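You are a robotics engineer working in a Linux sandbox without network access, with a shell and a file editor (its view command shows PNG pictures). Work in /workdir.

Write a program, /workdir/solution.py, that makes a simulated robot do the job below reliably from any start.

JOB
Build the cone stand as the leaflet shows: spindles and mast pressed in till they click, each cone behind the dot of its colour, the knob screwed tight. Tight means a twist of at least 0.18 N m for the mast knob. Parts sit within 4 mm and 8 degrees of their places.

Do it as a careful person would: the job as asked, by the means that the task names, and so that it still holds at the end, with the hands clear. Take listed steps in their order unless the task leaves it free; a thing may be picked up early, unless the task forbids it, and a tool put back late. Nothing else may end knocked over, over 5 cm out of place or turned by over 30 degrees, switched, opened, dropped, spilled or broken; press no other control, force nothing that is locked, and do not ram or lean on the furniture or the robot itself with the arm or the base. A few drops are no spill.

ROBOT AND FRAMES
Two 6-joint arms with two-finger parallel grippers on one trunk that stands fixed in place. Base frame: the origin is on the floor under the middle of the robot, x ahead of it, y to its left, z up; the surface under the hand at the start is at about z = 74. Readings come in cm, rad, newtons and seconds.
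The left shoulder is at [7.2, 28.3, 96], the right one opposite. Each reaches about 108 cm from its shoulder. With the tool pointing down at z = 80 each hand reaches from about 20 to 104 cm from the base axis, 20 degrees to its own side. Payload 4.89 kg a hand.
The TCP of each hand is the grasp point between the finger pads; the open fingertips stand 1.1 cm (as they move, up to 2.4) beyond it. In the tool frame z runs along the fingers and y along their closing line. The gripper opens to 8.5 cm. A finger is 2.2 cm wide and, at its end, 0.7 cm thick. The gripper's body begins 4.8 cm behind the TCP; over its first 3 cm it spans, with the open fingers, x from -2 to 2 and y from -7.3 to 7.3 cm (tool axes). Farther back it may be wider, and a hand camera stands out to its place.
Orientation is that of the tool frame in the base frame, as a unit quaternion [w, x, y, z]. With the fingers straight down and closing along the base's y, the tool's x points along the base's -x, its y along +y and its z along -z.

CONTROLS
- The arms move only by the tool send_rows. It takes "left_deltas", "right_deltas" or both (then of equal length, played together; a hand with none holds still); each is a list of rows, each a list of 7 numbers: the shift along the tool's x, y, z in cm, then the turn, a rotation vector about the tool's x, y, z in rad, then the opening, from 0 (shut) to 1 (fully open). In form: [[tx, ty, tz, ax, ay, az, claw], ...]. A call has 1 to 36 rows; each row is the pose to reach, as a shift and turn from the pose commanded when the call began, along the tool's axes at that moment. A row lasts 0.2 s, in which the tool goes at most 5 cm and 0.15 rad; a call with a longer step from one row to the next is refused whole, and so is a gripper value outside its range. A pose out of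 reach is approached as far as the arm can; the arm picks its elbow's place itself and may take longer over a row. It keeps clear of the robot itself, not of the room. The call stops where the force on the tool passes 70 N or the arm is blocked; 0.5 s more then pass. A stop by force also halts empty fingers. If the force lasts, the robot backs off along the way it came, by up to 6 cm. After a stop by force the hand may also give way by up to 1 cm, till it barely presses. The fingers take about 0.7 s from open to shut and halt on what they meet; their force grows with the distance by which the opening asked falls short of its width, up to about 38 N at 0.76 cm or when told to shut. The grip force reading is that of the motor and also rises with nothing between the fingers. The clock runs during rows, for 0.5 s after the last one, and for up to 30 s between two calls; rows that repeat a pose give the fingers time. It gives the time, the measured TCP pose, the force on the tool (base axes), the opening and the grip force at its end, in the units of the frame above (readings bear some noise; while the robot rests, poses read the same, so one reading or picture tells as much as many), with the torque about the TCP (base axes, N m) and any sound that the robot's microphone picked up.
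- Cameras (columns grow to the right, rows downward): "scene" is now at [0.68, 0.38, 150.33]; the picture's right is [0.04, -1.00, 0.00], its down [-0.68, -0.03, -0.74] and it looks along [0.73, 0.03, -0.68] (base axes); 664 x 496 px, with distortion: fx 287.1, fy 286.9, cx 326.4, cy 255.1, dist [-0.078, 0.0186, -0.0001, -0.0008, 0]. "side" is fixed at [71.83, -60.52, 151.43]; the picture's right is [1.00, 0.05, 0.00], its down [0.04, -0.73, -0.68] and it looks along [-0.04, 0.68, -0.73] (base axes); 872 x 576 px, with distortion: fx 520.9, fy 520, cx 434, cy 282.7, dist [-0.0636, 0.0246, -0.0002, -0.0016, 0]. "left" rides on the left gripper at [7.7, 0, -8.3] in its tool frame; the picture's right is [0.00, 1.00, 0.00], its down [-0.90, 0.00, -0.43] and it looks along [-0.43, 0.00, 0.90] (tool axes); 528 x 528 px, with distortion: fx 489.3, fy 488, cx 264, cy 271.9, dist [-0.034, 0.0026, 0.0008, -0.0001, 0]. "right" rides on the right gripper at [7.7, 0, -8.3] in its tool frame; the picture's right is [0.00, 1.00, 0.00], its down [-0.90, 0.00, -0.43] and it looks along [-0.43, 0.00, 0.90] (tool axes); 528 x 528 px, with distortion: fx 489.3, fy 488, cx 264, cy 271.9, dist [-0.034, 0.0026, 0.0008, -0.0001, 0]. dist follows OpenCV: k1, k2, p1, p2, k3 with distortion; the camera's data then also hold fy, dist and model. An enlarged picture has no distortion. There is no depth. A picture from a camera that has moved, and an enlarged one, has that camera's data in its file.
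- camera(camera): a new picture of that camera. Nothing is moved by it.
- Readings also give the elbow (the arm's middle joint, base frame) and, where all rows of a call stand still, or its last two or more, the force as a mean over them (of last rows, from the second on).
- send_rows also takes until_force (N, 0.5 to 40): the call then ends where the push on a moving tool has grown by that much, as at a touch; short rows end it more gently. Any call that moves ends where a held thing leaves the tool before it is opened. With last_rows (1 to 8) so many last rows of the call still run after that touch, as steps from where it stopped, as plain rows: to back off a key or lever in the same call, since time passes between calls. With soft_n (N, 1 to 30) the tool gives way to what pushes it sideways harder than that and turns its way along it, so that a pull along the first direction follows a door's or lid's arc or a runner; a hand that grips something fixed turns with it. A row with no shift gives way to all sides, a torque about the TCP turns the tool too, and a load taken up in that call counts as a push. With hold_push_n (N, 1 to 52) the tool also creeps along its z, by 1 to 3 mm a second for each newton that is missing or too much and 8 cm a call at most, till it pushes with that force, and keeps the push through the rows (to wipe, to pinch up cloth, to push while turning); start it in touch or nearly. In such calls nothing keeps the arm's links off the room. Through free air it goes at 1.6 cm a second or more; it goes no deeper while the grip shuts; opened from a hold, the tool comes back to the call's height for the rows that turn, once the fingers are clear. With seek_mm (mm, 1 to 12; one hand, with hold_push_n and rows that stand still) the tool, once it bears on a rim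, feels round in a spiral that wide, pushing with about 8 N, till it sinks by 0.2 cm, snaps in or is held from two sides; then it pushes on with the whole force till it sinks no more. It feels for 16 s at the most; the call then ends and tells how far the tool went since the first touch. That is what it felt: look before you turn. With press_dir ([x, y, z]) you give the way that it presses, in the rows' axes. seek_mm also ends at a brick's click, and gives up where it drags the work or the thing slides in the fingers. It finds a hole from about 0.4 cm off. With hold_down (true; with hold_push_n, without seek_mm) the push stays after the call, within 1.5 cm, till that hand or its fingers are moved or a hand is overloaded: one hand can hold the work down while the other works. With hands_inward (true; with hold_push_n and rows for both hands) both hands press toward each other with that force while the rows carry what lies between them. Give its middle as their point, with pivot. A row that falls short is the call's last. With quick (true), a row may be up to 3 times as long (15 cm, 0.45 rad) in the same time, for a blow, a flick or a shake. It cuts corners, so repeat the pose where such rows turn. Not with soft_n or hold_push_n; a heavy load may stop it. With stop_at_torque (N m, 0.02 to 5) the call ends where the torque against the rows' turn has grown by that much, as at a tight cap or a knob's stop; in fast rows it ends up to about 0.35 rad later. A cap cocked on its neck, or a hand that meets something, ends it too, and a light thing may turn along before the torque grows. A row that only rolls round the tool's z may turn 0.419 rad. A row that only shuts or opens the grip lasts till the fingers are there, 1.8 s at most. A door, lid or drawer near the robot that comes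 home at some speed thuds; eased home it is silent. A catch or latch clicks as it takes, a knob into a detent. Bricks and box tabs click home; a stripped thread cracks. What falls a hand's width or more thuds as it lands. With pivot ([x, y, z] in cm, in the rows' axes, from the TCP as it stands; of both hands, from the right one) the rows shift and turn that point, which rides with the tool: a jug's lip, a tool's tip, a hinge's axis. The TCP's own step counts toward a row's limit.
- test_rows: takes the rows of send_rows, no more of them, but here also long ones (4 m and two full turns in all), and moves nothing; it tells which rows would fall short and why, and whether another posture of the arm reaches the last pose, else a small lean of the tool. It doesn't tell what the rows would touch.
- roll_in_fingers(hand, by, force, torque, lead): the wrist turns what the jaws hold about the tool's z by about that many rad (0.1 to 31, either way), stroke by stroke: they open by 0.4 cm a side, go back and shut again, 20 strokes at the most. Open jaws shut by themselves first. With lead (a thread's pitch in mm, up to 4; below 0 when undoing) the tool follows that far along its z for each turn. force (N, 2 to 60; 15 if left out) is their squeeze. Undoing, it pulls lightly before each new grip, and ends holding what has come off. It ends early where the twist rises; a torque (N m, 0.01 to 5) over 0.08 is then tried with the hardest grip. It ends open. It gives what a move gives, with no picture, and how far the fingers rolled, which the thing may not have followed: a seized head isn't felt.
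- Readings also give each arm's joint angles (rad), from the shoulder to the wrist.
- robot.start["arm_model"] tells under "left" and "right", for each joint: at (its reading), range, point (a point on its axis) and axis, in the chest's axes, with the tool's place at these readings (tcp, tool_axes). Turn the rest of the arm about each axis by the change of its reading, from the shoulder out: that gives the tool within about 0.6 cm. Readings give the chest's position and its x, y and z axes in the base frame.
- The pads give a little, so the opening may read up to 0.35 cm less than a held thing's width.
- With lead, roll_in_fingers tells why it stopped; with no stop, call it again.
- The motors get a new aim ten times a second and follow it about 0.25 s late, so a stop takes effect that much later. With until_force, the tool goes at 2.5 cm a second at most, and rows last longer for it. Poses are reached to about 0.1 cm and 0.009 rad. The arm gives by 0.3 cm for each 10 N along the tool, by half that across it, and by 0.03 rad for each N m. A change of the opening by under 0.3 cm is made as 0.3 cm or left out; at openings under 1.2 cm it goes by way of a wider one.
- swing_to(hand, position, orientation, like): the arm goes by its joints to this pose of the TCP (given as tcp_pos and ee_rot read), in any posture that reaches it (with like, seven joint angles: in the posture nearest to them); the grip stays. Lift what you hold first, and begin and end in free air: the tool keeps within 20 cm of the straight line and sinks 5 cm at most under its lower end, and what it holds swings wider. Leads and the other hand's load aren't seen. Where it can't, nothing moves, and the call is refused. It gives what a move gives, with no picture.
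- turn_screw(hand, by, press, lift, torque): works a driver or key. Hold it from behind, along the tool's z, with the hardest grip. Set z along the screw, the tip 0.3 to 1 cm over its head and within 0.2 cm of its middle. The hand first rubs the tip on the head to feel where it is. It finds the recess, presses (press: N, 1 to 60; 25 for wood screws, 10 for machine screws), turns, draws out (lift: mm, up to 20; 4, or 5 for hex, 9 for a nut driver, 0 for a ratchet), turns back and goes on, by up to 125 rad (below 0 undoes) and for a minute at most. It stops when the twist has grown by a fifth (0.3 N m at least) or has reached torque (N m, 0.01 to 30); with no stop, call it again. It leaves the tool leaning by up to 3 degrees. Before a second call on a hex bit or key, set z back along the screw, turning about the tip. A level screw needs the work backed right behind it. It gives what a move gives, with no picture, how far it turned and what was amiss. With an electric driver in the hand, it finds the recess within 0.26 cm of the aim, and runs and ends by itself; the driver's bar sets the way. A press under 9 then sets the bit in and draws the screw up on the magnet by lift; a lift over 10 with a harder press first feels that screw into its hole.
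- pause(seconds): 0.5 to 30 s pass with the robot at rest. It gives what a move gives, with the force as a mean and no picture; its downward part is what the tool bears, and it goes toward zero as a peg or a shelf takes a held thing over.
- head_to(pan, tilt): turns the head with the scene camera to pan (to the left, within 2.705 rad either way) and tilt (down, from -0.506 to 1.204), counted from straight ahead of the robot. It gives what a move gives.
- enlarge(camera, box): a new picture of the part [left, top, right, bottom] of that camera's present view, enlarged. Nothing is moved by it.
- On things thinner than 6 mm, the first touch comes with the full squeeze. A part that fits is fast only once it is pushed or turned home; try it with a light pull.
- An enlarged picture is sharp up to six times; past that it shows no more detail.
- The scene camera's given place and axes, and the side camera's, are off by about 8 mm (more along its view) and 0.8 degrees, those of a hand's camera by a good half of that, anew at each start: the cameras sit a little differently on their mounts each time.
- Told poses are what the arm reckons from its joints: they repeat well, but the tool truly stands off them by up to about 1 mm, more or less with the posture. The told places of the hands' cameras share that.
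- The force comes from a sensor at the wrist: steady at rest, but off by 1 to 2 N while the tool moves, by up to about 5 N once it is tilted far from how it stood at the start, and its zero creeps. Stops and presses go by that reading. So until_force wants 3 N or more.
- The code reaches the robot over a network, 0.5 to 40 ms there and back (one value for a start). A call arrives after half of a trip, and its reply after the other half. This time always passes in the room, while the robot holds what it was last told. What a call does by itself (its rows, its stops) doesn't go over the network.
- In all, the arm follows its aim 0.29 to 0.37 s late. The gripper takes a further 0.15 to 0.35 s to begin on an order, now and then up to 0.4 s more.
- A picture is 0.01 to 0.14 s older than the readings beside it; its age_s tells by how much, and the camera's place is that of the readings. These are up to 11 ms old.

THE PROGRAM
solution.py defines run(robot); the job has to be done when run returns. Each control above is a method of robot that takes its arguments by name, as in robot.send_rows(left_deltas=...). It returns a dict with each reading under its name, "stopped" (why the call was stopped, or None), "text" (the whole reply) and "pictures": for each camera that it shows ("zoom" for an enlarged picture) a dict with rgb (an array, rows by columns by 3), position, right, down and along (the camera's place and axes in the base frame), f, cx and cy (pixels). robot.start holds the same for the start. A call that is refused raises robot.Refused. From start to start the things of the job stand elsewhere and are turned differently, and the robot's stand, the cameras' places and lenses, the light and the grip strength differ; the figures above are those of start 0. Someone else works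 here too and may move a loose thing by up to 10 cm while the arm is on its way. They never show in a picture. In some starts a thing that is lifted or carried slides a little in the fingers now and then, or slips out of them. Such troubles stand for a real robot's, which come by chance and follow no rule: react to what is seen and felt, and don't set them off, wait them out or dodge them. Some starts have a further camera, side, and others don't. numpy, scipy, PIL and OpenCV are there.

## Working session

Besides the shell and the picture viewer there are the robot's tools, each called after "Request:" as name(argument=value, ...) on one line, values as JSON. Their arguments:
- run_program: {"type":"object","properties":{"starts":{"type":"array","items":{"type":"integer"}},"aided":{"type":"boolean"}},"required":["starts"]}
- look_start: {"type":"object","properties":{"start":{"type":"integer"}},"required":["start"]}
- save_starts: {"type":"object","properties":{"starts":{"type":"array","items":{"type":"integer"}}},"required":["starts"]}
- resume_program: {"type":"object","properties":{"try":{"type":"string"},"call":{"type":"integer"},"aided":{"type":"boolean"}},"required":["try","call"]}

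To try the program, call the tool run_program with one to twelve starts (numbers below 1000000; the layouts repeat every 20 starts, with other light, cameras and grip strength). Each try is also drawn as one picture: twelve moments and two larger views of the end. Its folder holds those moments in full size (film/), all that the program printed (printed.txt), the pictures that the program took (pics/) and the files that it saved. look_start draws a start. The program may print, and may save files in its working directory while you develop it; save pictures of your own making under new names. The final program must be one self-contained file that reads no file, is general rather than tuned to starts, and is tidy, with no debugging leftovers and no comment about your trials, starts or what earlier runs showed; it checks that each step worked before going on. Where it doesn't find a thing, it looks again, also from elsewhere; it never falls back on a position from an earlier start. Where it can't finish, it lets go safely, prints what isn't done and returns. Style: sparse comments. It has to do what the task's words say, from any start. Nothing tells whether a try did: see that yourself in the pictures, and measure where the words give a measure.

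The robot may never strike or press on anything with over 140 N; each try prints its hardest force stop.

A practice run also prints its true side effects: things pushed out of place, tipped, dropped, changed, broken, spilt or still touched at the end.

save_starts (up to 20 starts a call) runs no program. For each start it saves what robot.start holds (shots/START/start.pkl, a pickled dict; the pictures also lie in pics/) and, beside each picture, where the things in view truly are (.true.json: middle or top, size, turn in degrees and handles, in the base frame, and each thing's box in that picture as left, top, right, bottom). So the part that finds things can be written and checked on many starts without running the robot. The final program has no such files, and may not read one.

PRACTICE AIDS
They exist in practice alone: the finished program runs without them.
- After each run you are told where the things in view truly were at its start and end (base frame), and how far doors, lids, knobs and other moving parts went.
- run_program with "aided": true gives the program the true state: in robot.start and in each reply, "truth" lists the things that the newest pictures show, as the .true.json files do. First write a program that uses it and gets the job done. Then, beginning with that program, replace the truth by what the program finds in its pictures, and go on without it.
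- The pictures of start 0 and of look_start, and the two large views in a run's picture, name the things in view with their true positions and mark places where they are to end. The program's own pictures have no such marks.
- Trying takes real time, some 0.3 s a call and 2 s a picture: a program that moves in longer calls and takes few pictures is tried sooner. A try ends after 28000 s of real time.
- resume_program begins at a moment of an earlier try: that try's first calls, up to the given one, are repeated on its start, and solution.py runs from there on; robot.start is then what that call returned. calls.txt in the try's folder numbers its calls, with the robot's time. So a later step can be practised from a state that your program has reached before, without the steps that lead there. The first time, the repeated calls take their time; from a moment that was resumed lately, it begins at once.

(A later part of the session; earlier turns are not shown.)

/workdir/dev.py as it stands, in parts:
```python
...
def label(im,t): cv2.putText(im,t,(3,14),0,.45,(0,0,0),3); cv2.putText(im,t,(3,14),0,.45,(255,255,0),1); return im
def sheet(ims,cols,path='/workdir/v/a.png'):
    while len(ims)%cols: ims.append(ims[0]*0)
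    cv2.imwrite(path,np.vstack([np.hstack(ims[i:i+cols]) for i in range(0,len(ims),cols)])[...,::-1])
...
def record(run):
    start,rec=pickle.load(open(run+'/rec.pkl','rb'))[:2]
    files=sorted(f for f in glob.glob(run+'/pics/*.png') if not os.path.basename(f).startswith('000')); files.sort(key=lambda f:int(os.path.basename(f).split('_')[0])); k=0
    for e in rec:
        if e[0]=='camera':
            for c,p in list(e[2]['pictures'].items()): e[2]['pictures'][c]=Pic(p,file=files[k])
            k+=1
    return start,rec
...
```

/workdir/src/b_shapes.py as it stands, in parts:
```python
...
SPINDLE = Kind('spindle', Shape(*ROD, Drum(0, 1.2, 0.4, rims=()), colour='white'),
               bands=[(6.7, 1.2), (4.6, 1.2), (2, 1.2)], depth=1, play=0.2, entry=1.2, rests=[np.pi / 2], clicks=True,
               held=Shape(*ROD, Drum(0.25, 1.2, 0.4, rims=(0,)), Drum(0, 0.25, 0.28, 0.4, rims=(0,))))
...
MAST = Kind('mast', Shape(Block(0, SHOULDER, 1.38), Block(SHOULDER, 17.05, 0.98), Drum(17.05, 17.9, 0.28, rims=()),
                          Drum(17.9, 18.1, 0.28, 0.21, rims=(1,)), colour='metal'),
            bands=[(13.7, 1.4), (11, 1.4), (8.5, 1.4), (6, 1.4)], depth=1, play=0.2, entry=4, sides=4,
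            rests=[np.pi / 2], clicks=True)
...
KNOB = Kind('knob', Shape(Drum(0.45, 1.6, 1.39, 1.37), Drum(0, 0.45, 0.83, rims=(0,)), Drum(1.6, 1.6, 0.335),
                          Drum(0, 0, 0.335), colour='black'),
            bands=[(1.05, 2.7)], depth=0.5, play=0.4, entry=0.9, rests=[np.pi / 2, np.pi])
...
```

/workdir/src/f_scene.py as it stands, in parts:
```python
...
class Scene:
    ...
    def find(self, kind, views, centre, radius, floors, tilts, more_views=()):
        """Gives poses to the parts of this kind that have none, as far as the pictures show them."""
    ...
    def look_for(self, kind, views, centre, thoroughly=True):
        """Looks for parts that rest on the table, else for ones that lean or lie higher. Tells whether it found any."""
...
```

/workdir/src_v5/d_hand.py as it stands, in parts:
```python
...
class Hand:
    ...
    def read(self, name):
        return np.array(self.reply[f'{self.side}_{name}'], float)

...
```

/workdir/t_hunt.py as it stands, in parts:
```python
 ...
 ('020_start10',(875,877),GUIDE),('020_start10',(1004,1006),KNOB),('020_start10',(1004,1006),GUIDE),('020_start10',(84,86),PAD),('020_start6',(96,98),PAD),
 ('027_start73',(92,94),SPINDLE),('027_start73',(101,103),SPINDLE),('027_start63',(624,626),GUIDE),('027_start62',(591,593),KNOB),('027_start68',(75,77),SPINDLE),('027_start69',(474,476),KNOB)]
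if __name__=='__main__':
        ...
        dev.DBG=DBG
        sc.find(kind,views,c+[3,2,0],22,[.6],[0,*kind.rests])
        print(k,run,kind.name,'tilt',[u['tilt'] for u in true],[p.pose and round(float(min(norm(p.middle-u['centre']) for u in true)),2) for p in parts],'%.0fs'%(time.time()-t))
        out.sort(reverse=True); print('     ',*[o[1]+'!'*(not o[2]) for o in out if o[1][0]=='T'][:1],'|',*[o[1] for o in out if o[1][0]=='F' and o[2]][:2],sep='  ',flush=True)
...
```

View /workdir/v/a.png

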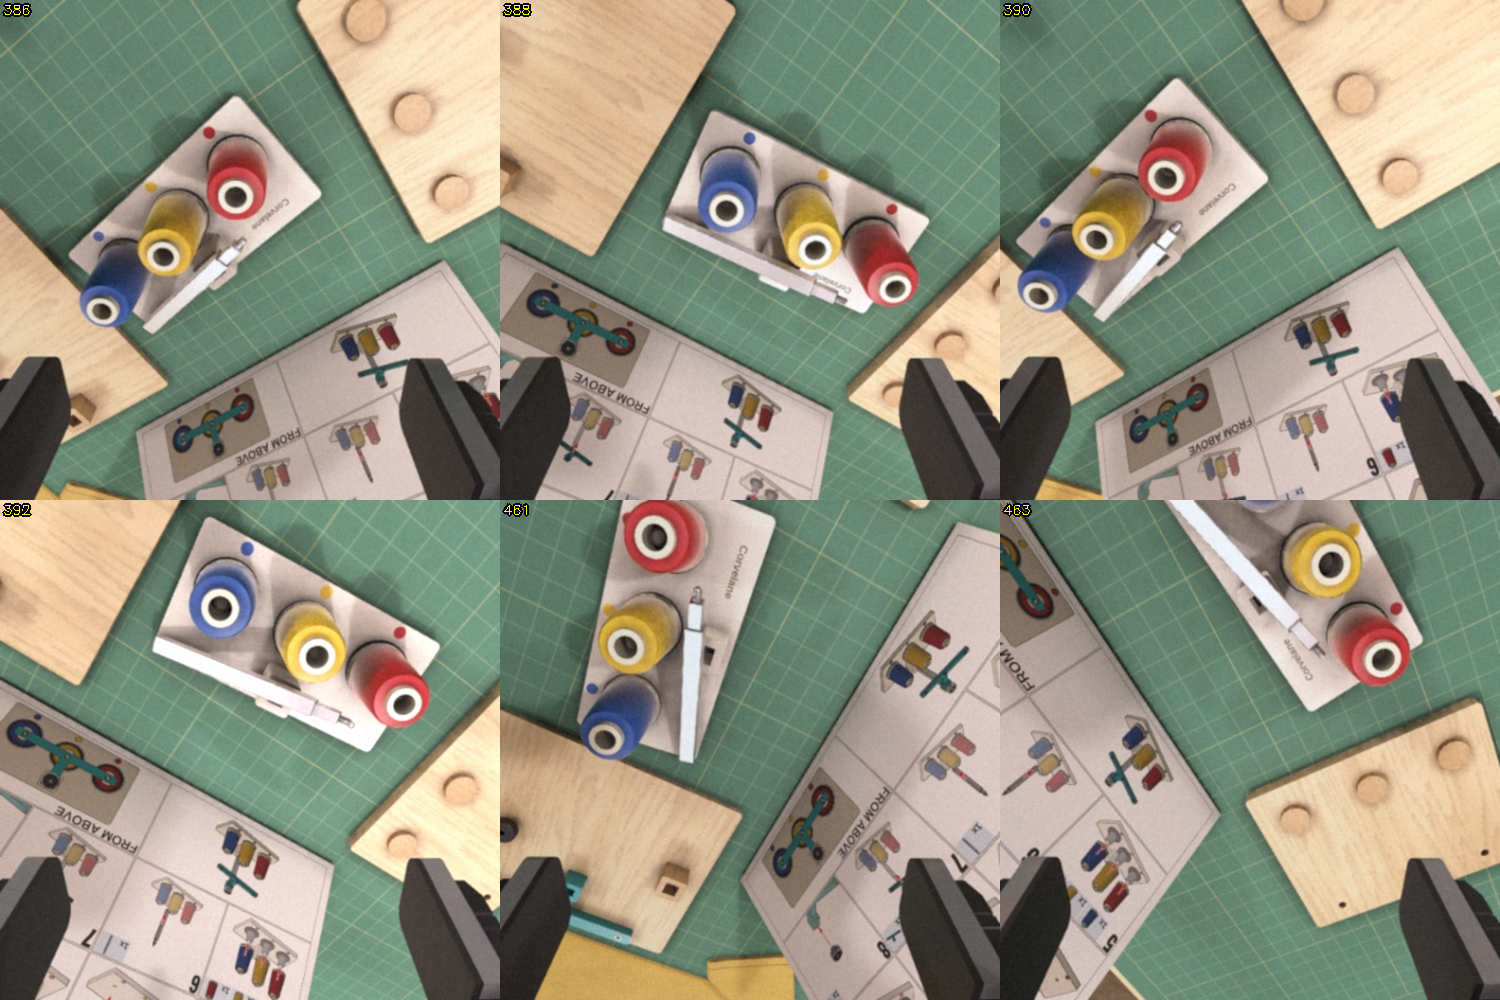

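```bash
cd /workdir && sed -n 547,683p runs/028_start69/log.txt | grep -v '  mv\|  cam' | sed -E 's/ +/ /g' | cut -c1-200 | head -70; echo; sed -n 646,840p runs/028_start73/log.txt | grep -v '  mv\|  cam' | sed -E 's/ +/ /g' | cut -c1-200 | head -60
```

```text
351 607.4 DROP mast [75.57 -6.79 85.45] ax[ 0. -0. 1.] yaw-2
351 607.4 !! advance Trouble forced drop
353 608.6 !! check_hold Trouble the mast is no longer held
355 611.6 recover ok (0.2s)
359 616.5 find ('mast', ['[ 76.9 -13.02 75.25] ax[ 0.12 0.99 -0. ] yaw-51 ERR[-0.16 0.07 0.25] tilt93 yaw83.0']) (7.1s)
359 616.5 hunt ok (7.2s)
359 616.5 ways_to_take ('mast', 22, np.float64(18.7)) (0.2s)
359 616.5 plan mast left z8.5 tilt0.79 w1.4/2.3 [77.99 -3.58 76.25] ax[-0.08 -0.7 -0.71] yaw-97
362 632.5 examine mast [ 76.86 -13.2 75.05] ax[ 0.13 0.99 -0. ] yaw-37 m[0.5 0.9] w[0.26 0.89] tint1.00 ERR[-0.06 -0.12 0.05] tilt93 yaw83.0 (0.1s)
365 638.2 examine mast [ 76.88 -13.36 75.07] ax[ 0.13 0.99 -0. ] yaw-30 m[0.46 0.78] w[0.19 0.7 ] tint1.00 ERR[-0.07 -0.28 0.07] tilt93 yaw83.0 (0.1s)
365 638.2 !! take Trouble there is no room to grip the mast
367 641.1 recover ok (0.0s)
367 641.1 ways_to_take ('mast', 0, []) (0.2s)
367 641.1 move_aside False (0.0s)
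367 641.1 make_room ok (0.0s)
372 651.1 find ('mast', ['[ 77.18 -13.06 75.52] ax[ 0.12 0.99 -0.05] yaw-16 ERR[0.21 0.01 0.03] tilt93 yaw83.0']) (6.0s)
372 651.1 hunt ok (6.1s)
372 651.1 ways_to_take ('mast', 0, []) (0.1s)
372 651.1 move_aside False (0.0s)
372 651.1 make_room ok (0.0s)
376 662.9 find ('mast', ['[ 77.17 -13.08 75.51] ax[ 0.13 0.99 -0.05] yaw-16 ERR[ 0.2 -0.01 0.02] tilt93 yaw83.0']) (9.8s)
376 662.9 hunt ok (9.9s)
376 662.9 ways_to_take ('mast', 0, []) (0.1s)
376 662.9 move_aside False (0.0s)
376 662.9 make_room ok (0.0s)
380 678.5 find ('mast', ['[ 77.16 -13.07 75.53] ax[ 0.13 0.99 -0.06] yaw-17 ERR[ 0.21 -0.01 0.01] tilt93 yaw83.0']) (9.6s)
380 678.5 hunt ok (9.7s)
380 678.5 ways_to_take ('mast', 0, []) (0.1s)
380 678.5 move_aside False (0.0s)
380 678.5 make_room ok (0.0s)
384 693.9 find ('mast', ['[78.6 1.93 75.52] ax[-0.11 -0.99 0. ] yaw-45 ERR[-0.51 -2.97 0.52] tilt93 yaw83.0']) (11.0s)
384 693.9 hunt ok (11.1s)
384 693.9 ways_to_take ('mast', 250, np.float64(6.0)) (0.2s)
384 693.9 plan mast right z13.7 tilt1.26 w1.4/3.1 [ 77.02 -12.12 76.86] ax[ 0.03 0.31 -0.95] yaw84
387 714.5 !! examine Trouble the mast lies the other way round
389 717.4 recover ok (0.0s)
389 717.4 ways_to_take ('mast', 130, np.float64(13.3)) (0.2s)
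389 717.4 plan mast left z8.5 tilt0.79 w1.4/2.3 [78.01 -4.78 76.27] ax[-0.1 -0.7 -0.71] yaw-98
393 728.1 examine mast [ 76.9 -13.16 75.08] ax[0.13 0.99 0. ] yaw90 m[0.34 0.94] w[0.32 0.94] tint1.00 ERR[-0.04 -0.08 0.08] tilt93 yaw83.0 (0.1s)
396 733.7 examine mast [ 76.9 -13.37 75.05] ax[0.13 0.99 0. ] yaw19 m[0.49 0.85] w[0.16 0.71] tint1.00 ERR[-0.06 -0.3 0.05] tilt93 yaw83.0 (0.1s)
396 733.7 !! take Trouble there is no room to grip the mast
398 736.9 recover ok (0.0s)
398 736.9 ways_to_take ('mast', 0, []) (0.2s)
398 736.9 move_aside False (0.0s)
398 736.9 make_room ok (0.0s)
403 746.9 find ('mast', ['[78.6 1.95 75.53] ax[-0.11 -0.99 0. ] yaw-40 ERR[-0.51 -2.94 0.53] tilt93 yaw83.0']) (9.3s)
403 746.9 hunt ok (9.4s)
403 746.9 ways_to_take ('mast', 250, np.float64(9.0)) (0.3s)
403 746.9 plan mast right z13.7 tilt1.26 w1.4/3.1 [ 77.02 -12.1 76.88] ax[ 0.03 0.31 -0.95] yaw84
406 765.8 !! examine Trouble the mast lies the other way round
408 768.7 recover ok (0.0s)
408 768.7 ways_to_take ('mast', 4, np.float64(25.3)) (0.2s)
408 768.7 plan mast left z11.0 tilt1.88 w1.4/2.3 [78.32 -2.76 76.22] ax[ 0.04 0.31 -0.95] yaw82
412 779.5 examine mast [ 76.97 -13.11 75.24] ax[0.13 0.99 0.01] yaw-48 m[0.49 0.79] w[0.18 0.64] tint1.00 ERR[ 0.05 -0.04 0.31] tilt93 yaw83.0 (0.1s)
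415 785.1 examine mast [ 76.96 -13.1 74.73] ax[0.13 0.99 0.01] yaw-48 m[0.41 0.71] w[0.11 0.48] tint1.00 ERR[ 0.04 -0.03 -0.2 ] tilt93 yaw83.0 (0.1s)
415 785.1 !! take Trouble there is no room to grip the mast
417 788.0 recover ok (0.0s)
417 788.0 ways_to_take ('mast', 0, []) (0.3s)
417 788.0 move_aside False (0.0s)
417 788.0 make_room ok (0.0s)
422 796.2 find ('mast', ['[78.98 1.83 75.04] ax[-0.12 -0.99 0.03] yaw-12 ERR[-0.23 -3.04 0.33] tilt93 yaw83.0']) (10.4s)
422 796.2 hunt ok (10.6s)
422 796.2 ways_to_take ('mast', 0, []) (0.1s)
422 796.2 move_aside False (0.0s)
422 796.2 make_room ok (0.0s)
422 796.2 ==== GAVE UP the mast would not go into its place

418 739.2 DROP mast [75.22 0.65 85.47] ax[0. 0. 1.] yaw-2
418 739.2 !! advance Trouble forced drop
420 740.4 !! check_hold Trouble the mast is no longer held
422 744.0 recover ok (0.7s)
426 749.0 find ('mast', ['[77.69 -4.29 74.59] ax[ 0.05 1. -0. ] yaw-43 ERR[-0.04 0.05 -0.11] tilt90 yaw142.0']) (10.6s)
426 749.0 hunt ok (10.7s)
426 749.0 ways_to_take ('mast', 0, []) (0.2s)
426 749.0 move_aside False (0.0s)
426 749.0 make_room ok (0.0s)
430 765.7 find ('mast', ['None']) (10.9s)
430 765.7 find ('mast', ['[77.87 -4.28 74.74] ax[0.05 1. 0. ] yaw-2 ERR[0.09 0.06 0.08] tilt90 yaw142.0']) (116.6s)
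430 765.7 hunt ok (127.7s)
430 765.7 ways_to_take ('mast', 0, []) (0.1s)
430 765.7 move_aside False (0.0s)
430 765.7 make_room ok (0.0s)
434 801.5 find ('mast', ['[78.55 10.69 74.68] ax[-0.09 -1. -0. ] yaw71 ERR[-0.45 -3.02 -0.03] tilt90 yaw142.0']) (10.6s)
434 801.5 hunt ok (10.8s)
434 801.5 ways_to_take ('mast', 0, []) (0.2s)
434 801.5 move_aside False (0.0s)
434 801.5 make_room ok (0.0s)
438 818.3 find ('mast', ['[77.91 -4.31 74.67] ax[0.05 1. 0. ] yaw-2 ERR[0.12 0.03 0.02] tilt90 yaw142.0']) (10.3s)
438 818.3 hunt ok (10.5s)
438 818.3 ways_to_take ('mast', 0, []) (0.1s)
438 818.3 move_aside False (0.0s)
438 818.3 make_room ok (0.0s)
442 834.6 find ('mast', ['None']) (10.4s)
442 834.6 find ('mast', ['[77.88 -4.3 74.75] ax[0.04 1. 0.01] yaw-1 ERR[0.08 0.04 0.13] tilt90 yaw142.0']) (102.9s)
442 834.6 hunt ok (113.4s)
442 834.6 ways_to_take ('mast', 0, []) (0.1s)
442 834.6 move_aside False (0.0s)
442 834.6 make_room ok (0.0s)
446 870.4 find ('mast', ['None']) (10.3s)
446 870.4 find ('mast', ['None']) (113.2s)
450 906.2 find ('mast', ['None']) (10.9s)
455 927.5 find ('mast', ['None']) (8.6s)
459 942.0 find ('mast', ['[78.54 10.83 74.53] ax[-0.05 -1. -0. ] yaw50 ERR[-0.1 -2.91 -0.17] tilt90 yaw142.0']) (8.2s)
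459 942.0 hunt ok (151.7s)
459 942.0 ways_to_take ('mast', 0, []) (0.2s)
459 942.0 move_aside False (0.0s)
459 942.0 make_room ok (0.0s)
463 956.3 find ('mast', ['None']) (11.5s)
463 956.3 find ('mast', ['[77.72 -3.71 75.59] ax[0. 0.99 0.12] yaw18 ERR[-0.46 0.57 1.98] tilt90 yaw142.0']) (105.9s)
463 956.3 hunt ok (117.5s)
463 956.3 ways_to_take ('mast', 0, []) (0.1s)
463 956.3 move_aside False (0.0s)
463 956.3 make_room ok (0.0s)
467 992.1 find ('mast', ['None']) (11.9s)
467 992.1 find ('mast', ['None']) (115.6s)
471 1027.9 find ('mast', ['[78.75 12.35 74.84] ax[-0.12 -0.96 0.24] yaw-47 ERR[-0.51 -1.07 2.29] tilt90 yaw142.0']) (10.0s)
471 1027.9 hunt ok (137.7s)
471 1027.9 ways_to_take ('mast', 18, np.float64(13.8)) (0.2s)
471 1027.9 plan mast right z13.7 tilt0.31 w1.4/3.1 [76.88 -2.04 78.83] ax[ 0.19 0.84 -0.51] yaw110
474 1048.0 examine mast [78.42 12.4 74.78] ax[-0.07 -0.97 0.24] yaw-44 m[0.16 0.31] w[0.15 0.07] tint1.00 ERR[-0.43 -1.07 2.23] tilt90 yaw142.0 (0.1s)
477 1052.4 !! examine Trouble the mast lies the other way round
479 1055.5 recover ok (0.0s)
479 1055.5 ways_to_take ('mast', 94, np.float64(10.3)) (0.2s)
479 1055.5 plan mast left z8.5 tilt0.79 w1.4/3.1 [77.83 3.87 77.71] ax[-0.2 -0.52 -0.83] yaw-78
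483 1066.9 examine mast [77.52 -5.43 74.45] ax[0.07 0.97 0.24] yaw136 m[0.31 0.56] w[0.26 0.54] tint0.75 ERR[-0.06 -1.36 1.9 ] tilt90 yaw142.0 (0.1s)
486 1071.3 examine mast [77.55 -5.67 74.23] ax[0.06 0.97 0.24] yaw137 m[0.15 0.5 ] w[0.1 0.5] tint0.74 ERR[-0.12 -1.6 1.68] tilt90 yaw142.0 (0.1s)
489 1077.5 !! take Trouble the mast is not between the fingers
```

```bash
cd /workdir && sed -n 99,200p runs/028_start62/log.txt | sed -E 's/ +/ /g' | cut -c1-200 | head -75
```

```text
 69 137.0 DROP spindle [72.92 -6.01 85.47] ax[0. 0. 1.] yaw-29
 69 137.0 !! advance Trouble forced drop
 70 138.2 mv l 3 [0. 0. 0. 0. 0. 0. 0.] -> [72.91 -5.97 93.55] F [ 0.4 0.9 -0.5] Tz -0.01 w 0.0
 71 138.2 cam left 22
 71 138.2 !! check_hold Trouble the spindle is no longer held
 72 139.9 mv l 1 [0. 0. 0. 0. 0. 0. 0.18] -> [72.91 -5.97 93.55] F [ 0.3 1. -0.6] Tz -0.02 w 1.48
 73 141.6 mv l 5 [ -0.01 -0.04 -10. -0. 0. -0. 0.18] -> [ 72.99 -5.97 103.55] F [ 0.6 0.8 -0.6] Tz -0.04 w 1.48
 73 141.6 recover ok (0.4s)
 74 143.4 mv l 6 [11.4 3.88 -5.48 -0. 0. 0.09 1. ] -> [ 64.93 3.02 108.99] F [-0.4 0.5 -0.4] Tz 0.0 w 8.51
 75 143.4 cam left 23
 76 146.3 mv l 11 [-10.22 -14.86 -0.1 0.01 0. -1.2 1. ] -> [ 64.87 -15.03 109.03] F [ 0.5 0.8 -0.3] Tz -0.02 w 8.51
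 77 146.3 cam left 24
 77 146.3 find ('spindle', ['[80.91 26.34 74.45] ax[-0. 0. 1.] yaw0 ERR[ 0. -0.06 -0.05] tilt0 yaw-87.0', 'None']) (4.1s)
 77 146.3 find ('spindle', ['[80.91 26.34 74.45] ax[-0. 0. 1.] yaw0 ERR[ 0. -0.06 -0.05] tilt0 yaw-87.0', '[67.94 0.21 74.1 ] ax[-0.1 -0.16 0.98] yaw-95 ERR[-3.65 1.26 1.93] tilt90 yaw-168.0']) (30.6s
 77 146.3 hunt ok (34.9s)
 77 146.3 ways_to_take ('spindle', 28, np.float64(3.0)) (0.3s)
 77 146.3 plan spindle right z6.7 tilt0.00 w1.2/2.9 [67.16 -1.1 82.07] ax[ 0.1 0.16 -0.98] yaw-140
 78 181.3 mv l 22 [-18.05 66.53 0.19 0. -0.01 0.6 1. ] -> [ 42.3 50.07 108.77] F [-0.2 0.1 -0.5] Tz -0.01 w 8.51
 79 185.8 mv r 19 [-25.2 48.81 19.21 -0.12 -0.14 -0.69 0.34] -> [67.21 -1.15 89.84] F [-0.7 -0.3 -0.2] Tz -0.02 w 2.96
 80 185.8 cam right 25
 80 185.8 !! examine Trouble the spindle is not where it was
 81 187.2 mv r 1 [0. 0. 0. 0. 0. 0. 0.52] -> [67.21 -1.16 89.85] F [-0.2 0. -0.3] Tz -0.02 w 4.45
 82 188.8 mv r 5 [-1.76 0.59 -9.83 0. 0. -0. 0.52] -> [67.21 -1.16 99.89] F [-0.2 -0.1 -0.3] Tz -0.03 w 4.45
 82 188.8 recover ok (0.0s)
 83 190.1 mv r 3 [-0.37 0.12 -2.07 0. 0. -0. 0.52] -> [ 67.2 -1.17 101.97] F [-0.3 0.2 -0.5] Tz -0.03 w 4.45
 84 193.3 mv r 13 [-1.53 12.76 -6.12 0.17 0.11 1.29 1. ] -> [ 59.58 8.49 109.04] F [-0.4 0.5 0. ] Tz -0.01 w 8.51
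 85 193.3 cam right 26
 86 196.2 mv r 11 [-10.05 -14.87 0.01 0. 0. -1.2 1. ] -> [ 59.5 -9.38 108.96] F [-0.5 0.3 0. ] Tz 0.0 w 8.51
 87 196.2 cam right 27
 87 196.2 find ('spindle', ['[80.91 26.34 74.45] ax[-0. 0. 1.] yaw0 ERR[ 0. -0.06 -0.05] tilt0 yaw-87.0', 'None']) (3.2s)
 87 196.2 find ('spindle', ['[80.91 26.34 74.45] ax[-0. 0. 1.] yaw0 ERR[ 0. -0.06 -0.05] tilt0 yaw-87.0', 'None']) (37.4s)
 88 229.1 mv r 11 [-0.82 21.67 -0.01 -0. -0.01 1.2 1. ] -> [ 47.92 8.94 109.04] F [ 0. -0.1 -0.1] Tz 0.0 w 8.51
 89 229.1 cam right 28
 90 232.0 mv r 11 [-10.15 -14.79 0.06 -0. 0. -1.2 1. ] -> [ 48.01 -8.97 108.92] F [-0.4 0.3 0.1] Tz 0.0 w 8.51
 91 232.0 cam right 29
 91 232.0 find ('spindle', ['[80.91 26.34 74.45] ax[-0. 0. 1.] yaw0 ERR[ 0. -0.06 -0.05] tilt0 yaw-87.0', 'None']) (2.3s)
 92 237.4 mv r 12 [-29.72 0.17 -0.01 0.01 -0. 1.2 1. ] -> [ 72.46 7.92 108.96] F [-0.2 -0.3 -0.3] Tz -0.01 w 8.51
 93 237.4 cam right 30
 94 240.3 mv r 11 [-10.78 -13.13 0.03 -0. 0.01 -1.2 1. ] -> [ 73.95 -9.04 109.08] F [-0.4 -0.3 -0.2] Tz -0.02 w 8.51
 95 240.3 cam right 31
 95 240.3 find ('spindle', ['[80.91 26.34 74.45] ax[-0. 0. 1.] yaw0 ERR[ 0. -0.06 -0.05] tilt0 yaw-87.0', 'None']) (4.2s)
 96 247.3 mv r 11 [25.39 8.78 0.24 -0. -0.01 1.19 1. ] -> [ 48.01 -16. 108.86] F [-0.2 0. -0.3] Tz 0.0 w 8.51
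 97 247.3 cam right 32
 98 250.2 mv r 11 [-10.11 -14.9 -0.11 -0. -0. -1.2 1. ] -> [ 48.05 -34.09 108.95] F [0.2 0.1 0.3] Tz -0.01 w 8.51
 99 250.2 cam right 33
 99 250.2 find ('spindle', ['[80.91 26.34 74.45] ax[-0. 0. 1.] yaw0 ERR[ 0. -0.06 -0.05] tilt0 yaw-87.0', 'None']) (1.9s)
100 254.2 mv r 7 [13.96 -9.73 -0.1 0. 0. 0.6 1. ] -> [ 41.97 -49.98 109. ] F [-0.4 0.1 0.3] Tz -0.01 w 8.51
101 256.3 mv l 7 [ -5.76 -16.05 -0.14 -0. 0.01 0.6 1. ] -> [ 48. 34. 108.99] F [ 0.9 0.7 -0.4] Tz 0.0 w 8.51
102 256.3 cam left 34
103 259.2 mv l 11 [-10.18 -14.84 -0.03 0. 0. -1.2 1. ] -> [ 48.01 16.03 108.97] F [ 0.2 0.4 -0.8] Tz -0.02 w 8.51
104 259.2 cam left 35
104 259.2 find ('spindle', ['[80.91 26.34 74.45] ax[-0. 0. 1.] yaw0 ERR[ 0. -0.06 -0.05] tilt0 yaw-87.0', 'None']) (0.5s)
105 262.8 mv l 12 [-14.18 31.45 0.09 0. -0. 0.6 1. ] -> [ 41.89 49.96 108.88] F [ 0.5 -0.2 -0.5] Tz -0.01 w 8.51
106 266.6 mv r 16 [-32.23 33.79 0.06 -0. 0.01 0.61 1. ] -> [ 74.21 -16.16 109.03] F [-0.7 0.2 -0.1] Tz -0.01 w 8.51
107 266.6 cam right 36
108 269.5 mv r 11 [-10.01 -14.77 0.03 -0. -0.01 -1.21 1. ] -> [ 74.05 -34.03 108.98] F [-0.4 0.4 -0.3] Tz -0.01 w 8.51
109 269.5 cam right 37
109 269.5 find ('spindle', ['[80.91 26.34 74.45] ax[-0. 0. 1.] yaw0 ERR[ 0. -0.06 -0.05] tilt0 yaw-87.0', 'None']) (4.1s)
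110 276.9 mv r 13 [35.48 4.8 -0.18 0. 0. 0.6 1. ] -> [ 42. -50.13 108.91] F [0.1 0.2 0.1] Tz -0.01 w 8.51
111 280.1 mv l 13 [-32.05 -16.09 0.04 0. 0.01 0.6 1. ] -> [ 74.05 33.93 108.95] F [ 0.1 0.8 -0.2] Tz -0.02 w 8.51
112 280.1 cam left 38
113 283.0 mv l 11 [-10.06 -14.84 -0.02 -0. -0. -1.2 1. ] -> [ 73.93 16.05 109.07] F [ 0.7 0.4 -0.5] Tz 0.01 w 8.51
114 283.0 cam left 39
114 283.0 find ('spindle', ['[80.91 26.34 74.45] ax[-0. 0. 1.] yaw0 ERR[ 0. -0.06 -0.05] tilt0 yaw-87.0', 'None']) (2.9s)
115 289.8 mv l 16 [ 7.33 46.03 0.15 -0. -0. 0.6 1. ] -> [ 41.95 49.93 109. ] F [ 0.4 0.4 -0.3] Tz -0.01 w 8.51
116 291.9 mv r 7 [-6.05 9.09 -0.11 -0. 0. 0.61 1. ] -> [ 48.07 -41. 109.05] F [-0.1 -0.5 0. ] Tz 0.0 w 8.51
117 291.9 cam right 40
118 294.8 mv r 11 [-10.15 -14.86 0.09 -0. 0. -1.2 1. ] -> [ 48.04 -59.06 108.94] F [ 0.2 0.3 -0.2] Tz -0.01 w 8.51
119 294.8 cam right 41
119 294.8 find ('spindle', ['[80.91 26.34 74.45] ax[-0. 0. 1.] yaw0 ERR[ 0. -0.06 -0.05] tilt0 yaw-87.0', 'None']) (0.8s)
120 298.7 mv r 12 [-31.62 0.21 0.06 0.01 0. 1.2 1. ] -> [ 73.97 -40.89 108.92] F [ 0. -0.1 0.1] Tz -0.01 w 8.51
121 298.7 cam right 42
122 301.6 mv r 11 [-10.3 -14.9 0.03 -0.01 0. -1.2 1. ] -> [ 74.07 -59.12 109.02] F [-0.3 0.1 0.4] Tz 0.0 w 8.51
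123 301.6 cam right 43
123 301.6 find ('spindle', ['[80.91 26.34 74.45] ax[-0. 0. 1.] yaw0 ERR[ 0. -0.06 -0.05] tilt0 yaw-87.0', '[ 90.06 -61.71 76.74] ax[-0.07 -0.99 0.14] yaw-165 ERR[ 17.39 -64.06 -1.17] tilt0 yaw-104.0']
```

```bash
cd /workdir && sed -n 200,518p runs/028_start62/log.txt | grep -v '  mv\|  cam\|None\|recover\|hunt ok'| sed -E "s/ +/ /g; s/'\[80.91 26.34[^']*', //" | cut -c1-190 | head -44; OMP_NUM_THREADS=1 python3 - <<'E'
from dev import *
ims=[]
for run,ns in (('028_start62',(75,77,80)),('028_start69',(357,359,362)),('028_start73',(424,426,483))):
    start,rec=record('runs/'+run)
    for n in ns:
        while rec[n-1][0]!='camera': n+=1
        p=list(rec[n-1][2]['pictures'].values())[0]; ims.append(label(cv2.resize(p['rgb'],(480,480),interpolation=cv2.INTER_AREA),run+' '+str(n)))
sheet(ims,3)
E
```

```text
142 338.6 track_base [75.44 -8.73 74.05] ax[0. 0. 1.] yaw-77 m[0.67] w[0.59] (0.0s)
142 338.6 sits True m[0.62] w[0.43] off[0. 0.01 0.03] (0.1s)
142 338.6 finish ==== DONE spindle (0.1s)
142 338.6 ways_to_take ('spindle', 143, np.float64(4.4)) (0.4s)
142 338.6 plan spindle right z4.6 tilt0.94 w1.2/2.9 [ 89.57 -66.9 78.63] ax[ 0.13 0.46 -0.88] yaw91
146 350.6 examine spindle [ 91.26 -63.6 76.74] ax[-0.02 -0.99 0.14] yaw-49 m[0.25 0.4 ] w[0.02 0.35] tint1.00 ERR[ 17.08 -58.66 -1.17] tilt0 yaw-119.0 (0.1s)
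149 355.2 examine spindle [ 91.36 -63.82 76.01] ax[-0.02 -0.99 0.14] yaw-49 m[0.14 0.25] w[0.02 0.23] tint1.00 ERR[ 17.2 -58.88 -1.91] tilt0 yaw-119.0 (0.0s)
152 361.0 !! take Trouble the spindle is not between the fingers
154 363.9 ways_to_take ('spindle', 123, np.float64(5.0)) (0.4s)
154 363.9 plan spindle right z4.6 tilt0.94 w1.2/2.9 [ 91.14 -69.03 77.89] ax[ 0.11 0.47 -0.88] yaw94
156 365.7 examine spindle [ 91.32 -63.87 76.8 ] ax[-0.01 -0.99 0.14] yaw-49 m[0.24 0.4 ] w[0.02 0.35] tint1.00 ERR[ 17.17 -58.93 -1.11] tilt0 yaw-119.0 (0.1s)
158 369.1 examine spindle [ 91.29 -63.87 76.9 ] ax[-0.01 -0.99 0.14] yaw-49 m[0.22 0.34] w[0.01 0.29] tint1.00 ERR[ 17.14 -58.92 -1.02] tilt0 yaw-119.0 (0.0s)
158 369.1 !! take Trouble there is no room to grip the spindle
160 372.1 ways_to_take ('spindle', 120, np.float64(5.0)) (0.4s)
160 372.1 plan spindle right z6.7 tilt1.10 w1.2/2.9 [ 91.04 -70.96 79.17] ax[ 0.12 0.32 -0.94] yaw93
162 374.1 examine spindle [ 91.4 -63.89 76.89] ax[-0.01 -0.99 0.14] yaw-48 m[0.24 0.44] w[0.02 0.36] tint1.00 ERR[ 17.26 -58.95 -1.02] tilt0 yaw-119.0 (0.1s)
164 377.4 examine spindle [ 91.38 -63.92 76.68] ax[-0.01 -0.99 0.14] yaw-49 m[0.16 0.26] w[0.01 0.22] tint1.00 ERR[ 17.23 -58.98 -1.24] tilt0 yaw-119.0 (0.0s)
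167 383.0 !! take Trouble the spindle is not between the fingers
169 385.9 ways_to_take ('spindle', 120, np.float64(5.1)) (0.5s)
169 385.9 plan spindle right z6.7 tilt1.10 w1.2/2.9 [ 91.13 -71.01 78.95] ax[ 0.12 0.32 -0.94] yaw93
171 387.7 examine spindle [ 91.39 -63.9 76.86] ax[-0.01 -0.99 0.14] yaw-48 m[0.25 0.44] w[0.03 0.36] tint1.00 ERR[ 17.25 -58.96 -1.06] tilt0 yaw-119.0 (0.1s)
173 391.1 examine spindle [ 91.38 -63.94 76.64] ax[-0.01 -0.99 0.14] yaw-48 m[0.22 0.3 ] w[0.01 0.26] tint1.00 ERR[ 17.24 -59. -1.27] tilt0 yaw-119.0 (0.0s)
175 395.6 !! take Trouble the spindle is not between the fingers
177 398.5 ways_to_take ('spindle', 120, np.float64(5.1)) (0.5s)
177 398.5 plan spindle right z6.7 tilt1.10 w1.2/2.9 [ 91.15 -71.04 78.91] ax[ 0.12 0.32 -0.94] yaw93
179 400.4 examine spindle [ 91.4 -63.89 76.85] ax[-0.01 -0.99 0.14] yaw-48 m[0.24 0.43] w[0.05 0.35] tint1.00 ERR[ 17.26 -58.95 -1.07] tilt0 yaw-119.0 (0.1s)
181 403.7 examine spindle [ 91.39 -63.92 76.65] ax[-0.01 -0.99 0.14] yaw-48 m[0.23 0.32] w[0.02 0.26] tint1.00 ERR[ 17.25 -58.98 -1.26] tilt0 yaw-119.0 (0.0s)
183 408.2 !! take Trouble the spindle is not between the fingers
185 411.1 ways_to_take ('spindle', 120, np.float64(5.1)) (0.5s)
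185 411.1 plan spindle right z6.7 tilt1.10 w1.2/2.9 [ 91.16 -71.01 78.92] ax[ 0.12 0.32 -0.94] yaw93
187 413.0 examine spindle [ 91.39 -63.9 76.86] ax[-0.01 -0.99 0.14] yaw-48 m[0.24 0.44] w[0.02 0.36] tint1.00 ERR[ 17.25 -58.96 -1.06] tilt0 yaw-119.0 (0.1s)
189 416.4 examine spindle [ 91.38 -63.93 76.64] ax[-0.01 -0.99 0.14] yaw-48 m[0.2 0.29] w[0.02 0.25] tint1.00 ERR[ 17.23 -58.99 -1.27] tilt0 yaw-119.0 (0.0s)
191 420.9 !! take Trouble the spindle is not between the fingers
193 423.7 ways_to_take ('spindle', 120, np.float64(5.1)) (0.6s)
193 423.7 plan spindle right z6.7 tilt1.10 w1.2/2.9 [ 91.14 -71.02 78.91] ax[ 0.12 0.32 -0.94] yaw93
195 425.7 examine spindle [ 91.41 -63.87 76.84] ax[-0.01 -0.99 0.14] yaw-48 m[0.24 0.4 ] w[0.01 0.35] tint1.00 ERR[ 17.27 -58.92 -1.08] tilt0 yaw-119.0 (0.1s)
197 429.0 examine spindle [ 91.39 -63.9 76.65] ax[-0.01 -0.99 0.14] yaw-48 m[0.18 0.28] w[0.02 0.21] tint1.00 ERR[ 17.24 -58.96 -1.27] tilt0 yaw-119.0 (0.0s)
199 433.5 !! take Trouble the spindle is not between the fingers
201 436.4 ways_to_take ('spindle', 120, np.float64(5.1)) (0.6s)
201 436.4 plan spindle right z6.7 tilt1.10 w1.2/2.9 [ 91.15 -70.99 78.92] ax[ 0.12 0.32 -0.94] yaw93
203 438.4 examine spindle [ 91.41 -63.9 76.87] ax[-0.01 -0.99 0.14] yaw-48 m[0.24 0.44] w[0.03 0.36] tint1.00 ERR[ 17.27 -58.96 -1.05] tilt0 yaw-119.0 (0.1s)
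205 441.8 examine spindle [ 91.37 -63.92 76.78] ax[-0.01 -0.99 0.14] yaw-48 m[0.17 0.27] w[0.01 0.22] tint1.00 ERR[ 17.23 -58.98 -1.14] tilt0 yaw-119.0 (0.0s)
207 446.2 !! take Trouble the spindle is not between the fingers
209 449.1 ways_to_take ('spindle', 120, np.float64(5.0)) (0.6s)
```

View /workdir/v/a.png

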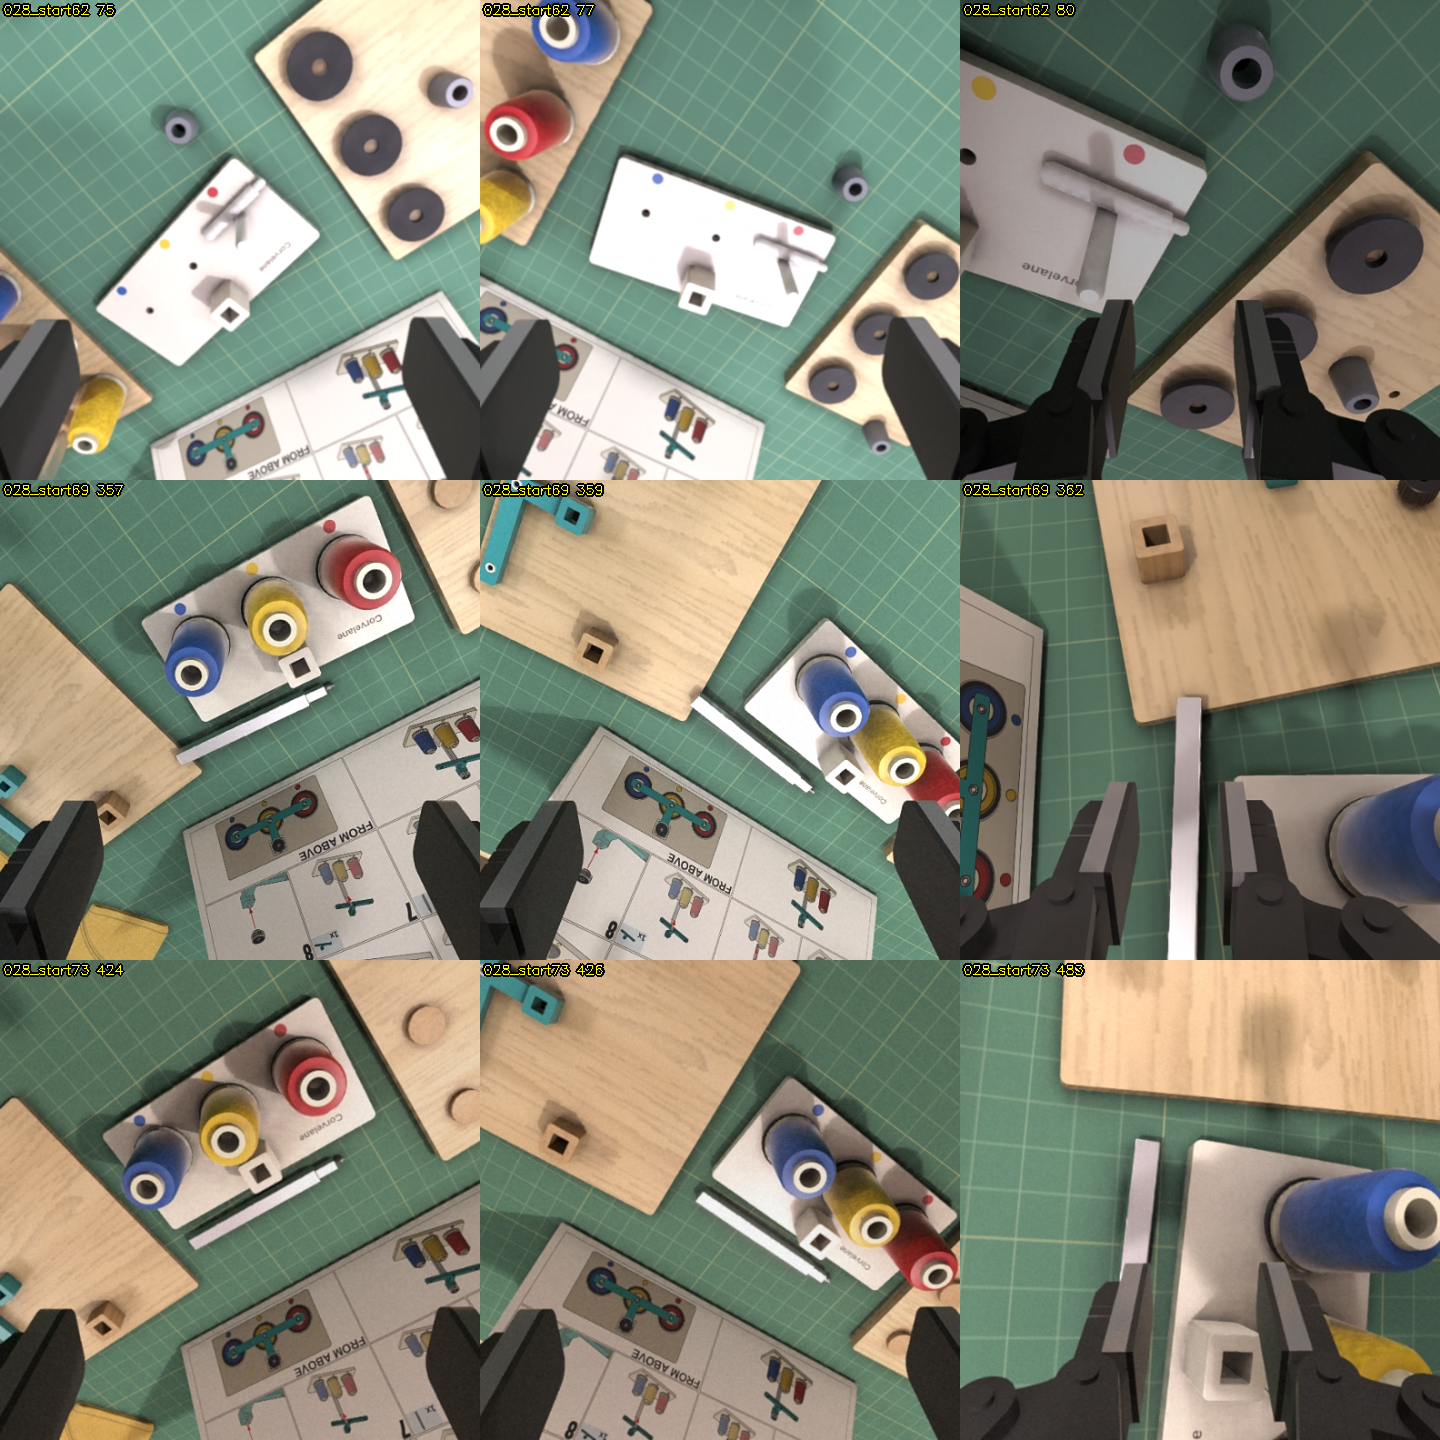

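```bash
cd /workdir && cat t_bench.py | head -60; echo ......; cat t_b2.py | head -50; nproc; free -g | head -2
```

```text
from dev import *
import dev,re,t_hunt
from t_hunt import scene_at,TN
KN={k.name:k for k in KIT}
def cases(run):
    L=open('runs/'+run+'/log.txt').read().split('\n'); cams=[]; out=[]; n=99
    for l in L:
        w=l.split()
        if len(w)<3 or not w[0].isdigit(): continue
        if w[2]=='cam': cams.append(int(w[0]))
        if 'no longer held' in l: n=0
        if w[2]=='find' and n<3:
            c=(run,tuple(cams[-2:]),re.search(r"\('([^']*)'",l)[1])
            if c not in out: out.append(c); n+=1
    return out
RUNS='020_start10 020_start6 023_start15 025_start51 026_start44 026_start49 026_start56 027_start62 027_start63 027_start68 027_start69 027_start73 027_start78'.split()
def stable(sc,kind,pose,relief):
    skin=pose.place(kind.shape.skin); gaps=skin[:,2]-relief.layers[cells(skin)][:,2]
    touch=skin[gaps<max(gaps.min(),0)+.7]-pose.place(kind.shape.middle)
    return (touch@circle(1,0,12).T).max(0).min()
if __name__=='__main__':
    part=int(sys.argv[1]); res=[]; _search=dev.search
    dev.search=lambda *a,count=6,**k:_search(*a,count=15 if count==6 else count,**k)
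    for run in RUNS[part::2]:
        t_hunt.scene_at.__defaults__[0].clear()
        for _,calls,name in cases(run):
            kind=KN[name]; t=time.time()
            try: sc,views,true=scene_at(run,calls,kind)
            except Exception as e: print(run,calls,'skip',repr(e)); continue
            c=np.mean([v.tool.p for v in views],0)+[8,0,0]; relief=sc.relief(); cands=[]; stage=[0]
            def DBG(kind,view,rough,fine,ok):
                m=fine.pose.place(kind.shape.middle); d=min([norm(m-u['centre']) for u in true],default=99)
                tl=min([abs(np.degrees(np.arccos(np.clip(fine.pose.axis[2],-1,1)))-u['tilt']) for u in true if norm(m-u['centre'])<3],default=0)
                old=fit(kind.shape,fine.pose,sc.first_views,slack(kind,fine.pose,.1,.1),widths=(1.5,.8),seen=.5).match
                cands.append(dict(stage=stage[0],d=d,dt=tl,ok=ok,edges=quality(kind,rough),q=quality(kind,fine),m=fine.match,n=len(fine.matches),old=old,iou=[overlap(kind.shape,fine.pose,v) for v in views],iou0=overlap(kind.shape,rough.pose,view),st=stable(sc,kind,fine.pose,relief),ax=fine.pose.axis[2],tilt0=rough.pose.axis[2],pose=(fine.pose.p,fine.pose.R)))
            dev.DBG=DBG; parts=sc.missing(kind)
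            sc.find(kind,views,c,22,[.6],[0,*kind.rests]); stage[0]=1
            if not any(x['d']<1 and x['q']>.45 for x in cands):
                for p in parts: p.pose=None
                sc.find(kind,views,c,16,[.6,CONE_TOP,PLATE+SHOULDER] if kind in(MAST,GUIDE,KNOB) else [.6,4],[0,*kind.rests,.4,.8,1.2,1.5])
            res.append((run,calls,name,[(u['centre'],u['tilt']) for u in true],cands)); print(run,calls,name,len(true),len(cands),'%.0fs'%(time.time()-t),flush=True)
            pickle.dump(res,open('cal/bench%d.pkl'%part,'wb'))
......
import pickle,numpy as np
R=sum([pickle.load(open('cal/bench%d.pkl'%k,'rb')) for k in (0,1)],[])
def old(x,name):
    rod=name in('spindle','mast') and x['ax']<.9
    return (x['edges']+2*x['q'])/3-.05*(x['n']<2)-rod*max(x['old']-.18,0)-.03*(x['tilt0']<.99)
def fmt(x,s): return 's%.2f st%d d%.1f dt%.0f ax%.2f iou%.2f/%.2f stab%.1f old%.2f n%d'%(s,x['stage'],x['d'],x['dt'],x['ax'],*x['iou'],x['st'],x['old'],x['n']) if x else '-'
if __name__=='__main__':
  for run,calls,name,true,C in R:
    C=[x for x in C if x['ok']]
    T=max([x for x in C if x['d']<1.3 and x['dt']<25],key=lambda x:old(x,name),default=None); Fa=max([x for x in C if x['d']>2.5],key=lambda x:old(x,name),default=None)
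    if T and old(T,name)>.42 and not(Fa and old(Fa,name)>.27): continue
    if not true and not(Fa and old(Fa,name)>.22): continue
    print(run[1:].replace('start',''),calls,name[:9],[t for _,t in true],'T',fmt(T,T and old(T,name)),'| F',fmt(Fa,Fa and old(Fa,name)))
2
               total        used        free      shared  buff/cache   available
Mem:               3           0           3           0           0           3
```

```bash
cd /workdir && python3 - <<'E'
s=open('t_hunt.py').read()
s=s.replace("('027_start69',(474,476),KNOB)]","('027_start69',(474,476),KNOB),\n ('028_start62',(75,77),SPINDLE),('028_start62',(85,87),SPINDLE),('028_start62',(93,95),SPINDLE),('028_start63',(386,388),MAST),('028_start63',(390,392),MAST),('028_start63',(461,463),MAST),('028_start73',(428,430),MAST),('028_start73',(432,434),MAST)]")
s=s.replace("        sc.find(kind,views,c+[3,2,0],22,[.6],[0,*kind.rests])\n","        sc.look_for(kind,views,c+[3,2,0],bool(os.environ.get('TH')))\n")
open('t_hunt.py','w').write(s)
E
export OMP_NUM_THREADS=1; (TH=1 OUT=a python3 t_hunt.py 19 20 21 25 26 > /tmp/a.txt 2>&1 &  TH=1 OUT=b python3 t_hunt.py 22 23 24 > /tmp/b.txt 2>&1; wait); cat /tmp/a.txt /tmp/b.txt
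```

```text
19 028_start62 spindle tilt [90] [None] 32s
       |  F s0.23 r0.37/0.21 f0.30/0.24 n2 d5.2 ax0.97  F s0.22 r0.41/0.23 f0.63/0.20 n1 d16.9 ax0.36
20 028_start62 spindle tilt [90] [None] 32s
       |  F s0.26 r0.52/0.45 f0.44/0.34 n2 d19.9 ax0.07  F s0.26 r0.52/0.47 f0.44/0.34 n2 d19.9 ax0.07
21 028_start62 spindle tilt [90] [5.37] 37s
       T s0.33 r0.55/0.32 f0.52/0.32 n1 d1.1 ax0.36!  |  F s0.35 r0.53/0.50 f0.46/0.41 n1 d5.4 ax0.18  F s0.26 r0.49/0.38 f0.29/0.20 n2 d15.3 ax1.00
25 028_start73 mast tilt [90] [0.12] 10s
       T s0.36 r0.55/0.26 f0.54/0.25 n2 d0.1 ax-0.00  |  F s0.29 r0.53/0.47 f0.28/0.21 n2 d3.0 ax-0.00  F s0.29 r0.53/0.47 f0.27/0.21 n2 d3.0 ax-0.00
26 028_start73 mast tilt [90] [0.14] 10s
       T s0.50 r0.53/0.26 f0.60/0.28 n2 d0.1 ax0.00  |  F s0.36 r0.53/0.47 f0.29/0.23 n2 d3.1 ax-0.00  F s0.35 r0.53/0.47 f0.29/0.23 n2 d3.1 ax-0.00
22 028_start63 mast tilt [67] [None] 87s
       |  F s0.16 r0.35/0.24 f0.21/0.09 n2 d32.1 ax-0.00  F s0.03 r0.22/0.20 f0.38/0.02 n2 d19.2 ax-0.02
23 028_start63 mast tilt [67] [None] 88s
       |  F s0.23 r0.21/0.20 f0.52/0.16 n2 d19.1 ax0.15  F s0.17 r0.32/0.26 f0.27/0.21 n2 d20.2 ax0.14
24 028_start63 mast tilt [67] [None] 84s
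       |  F s0.20 r0.49/0.42 f0.29/0.17 n2 d18.3 ax-0.00  F s0.20 r0.49/0.42 f0.29/0.17 n2 d18.3 ax-0.00
```

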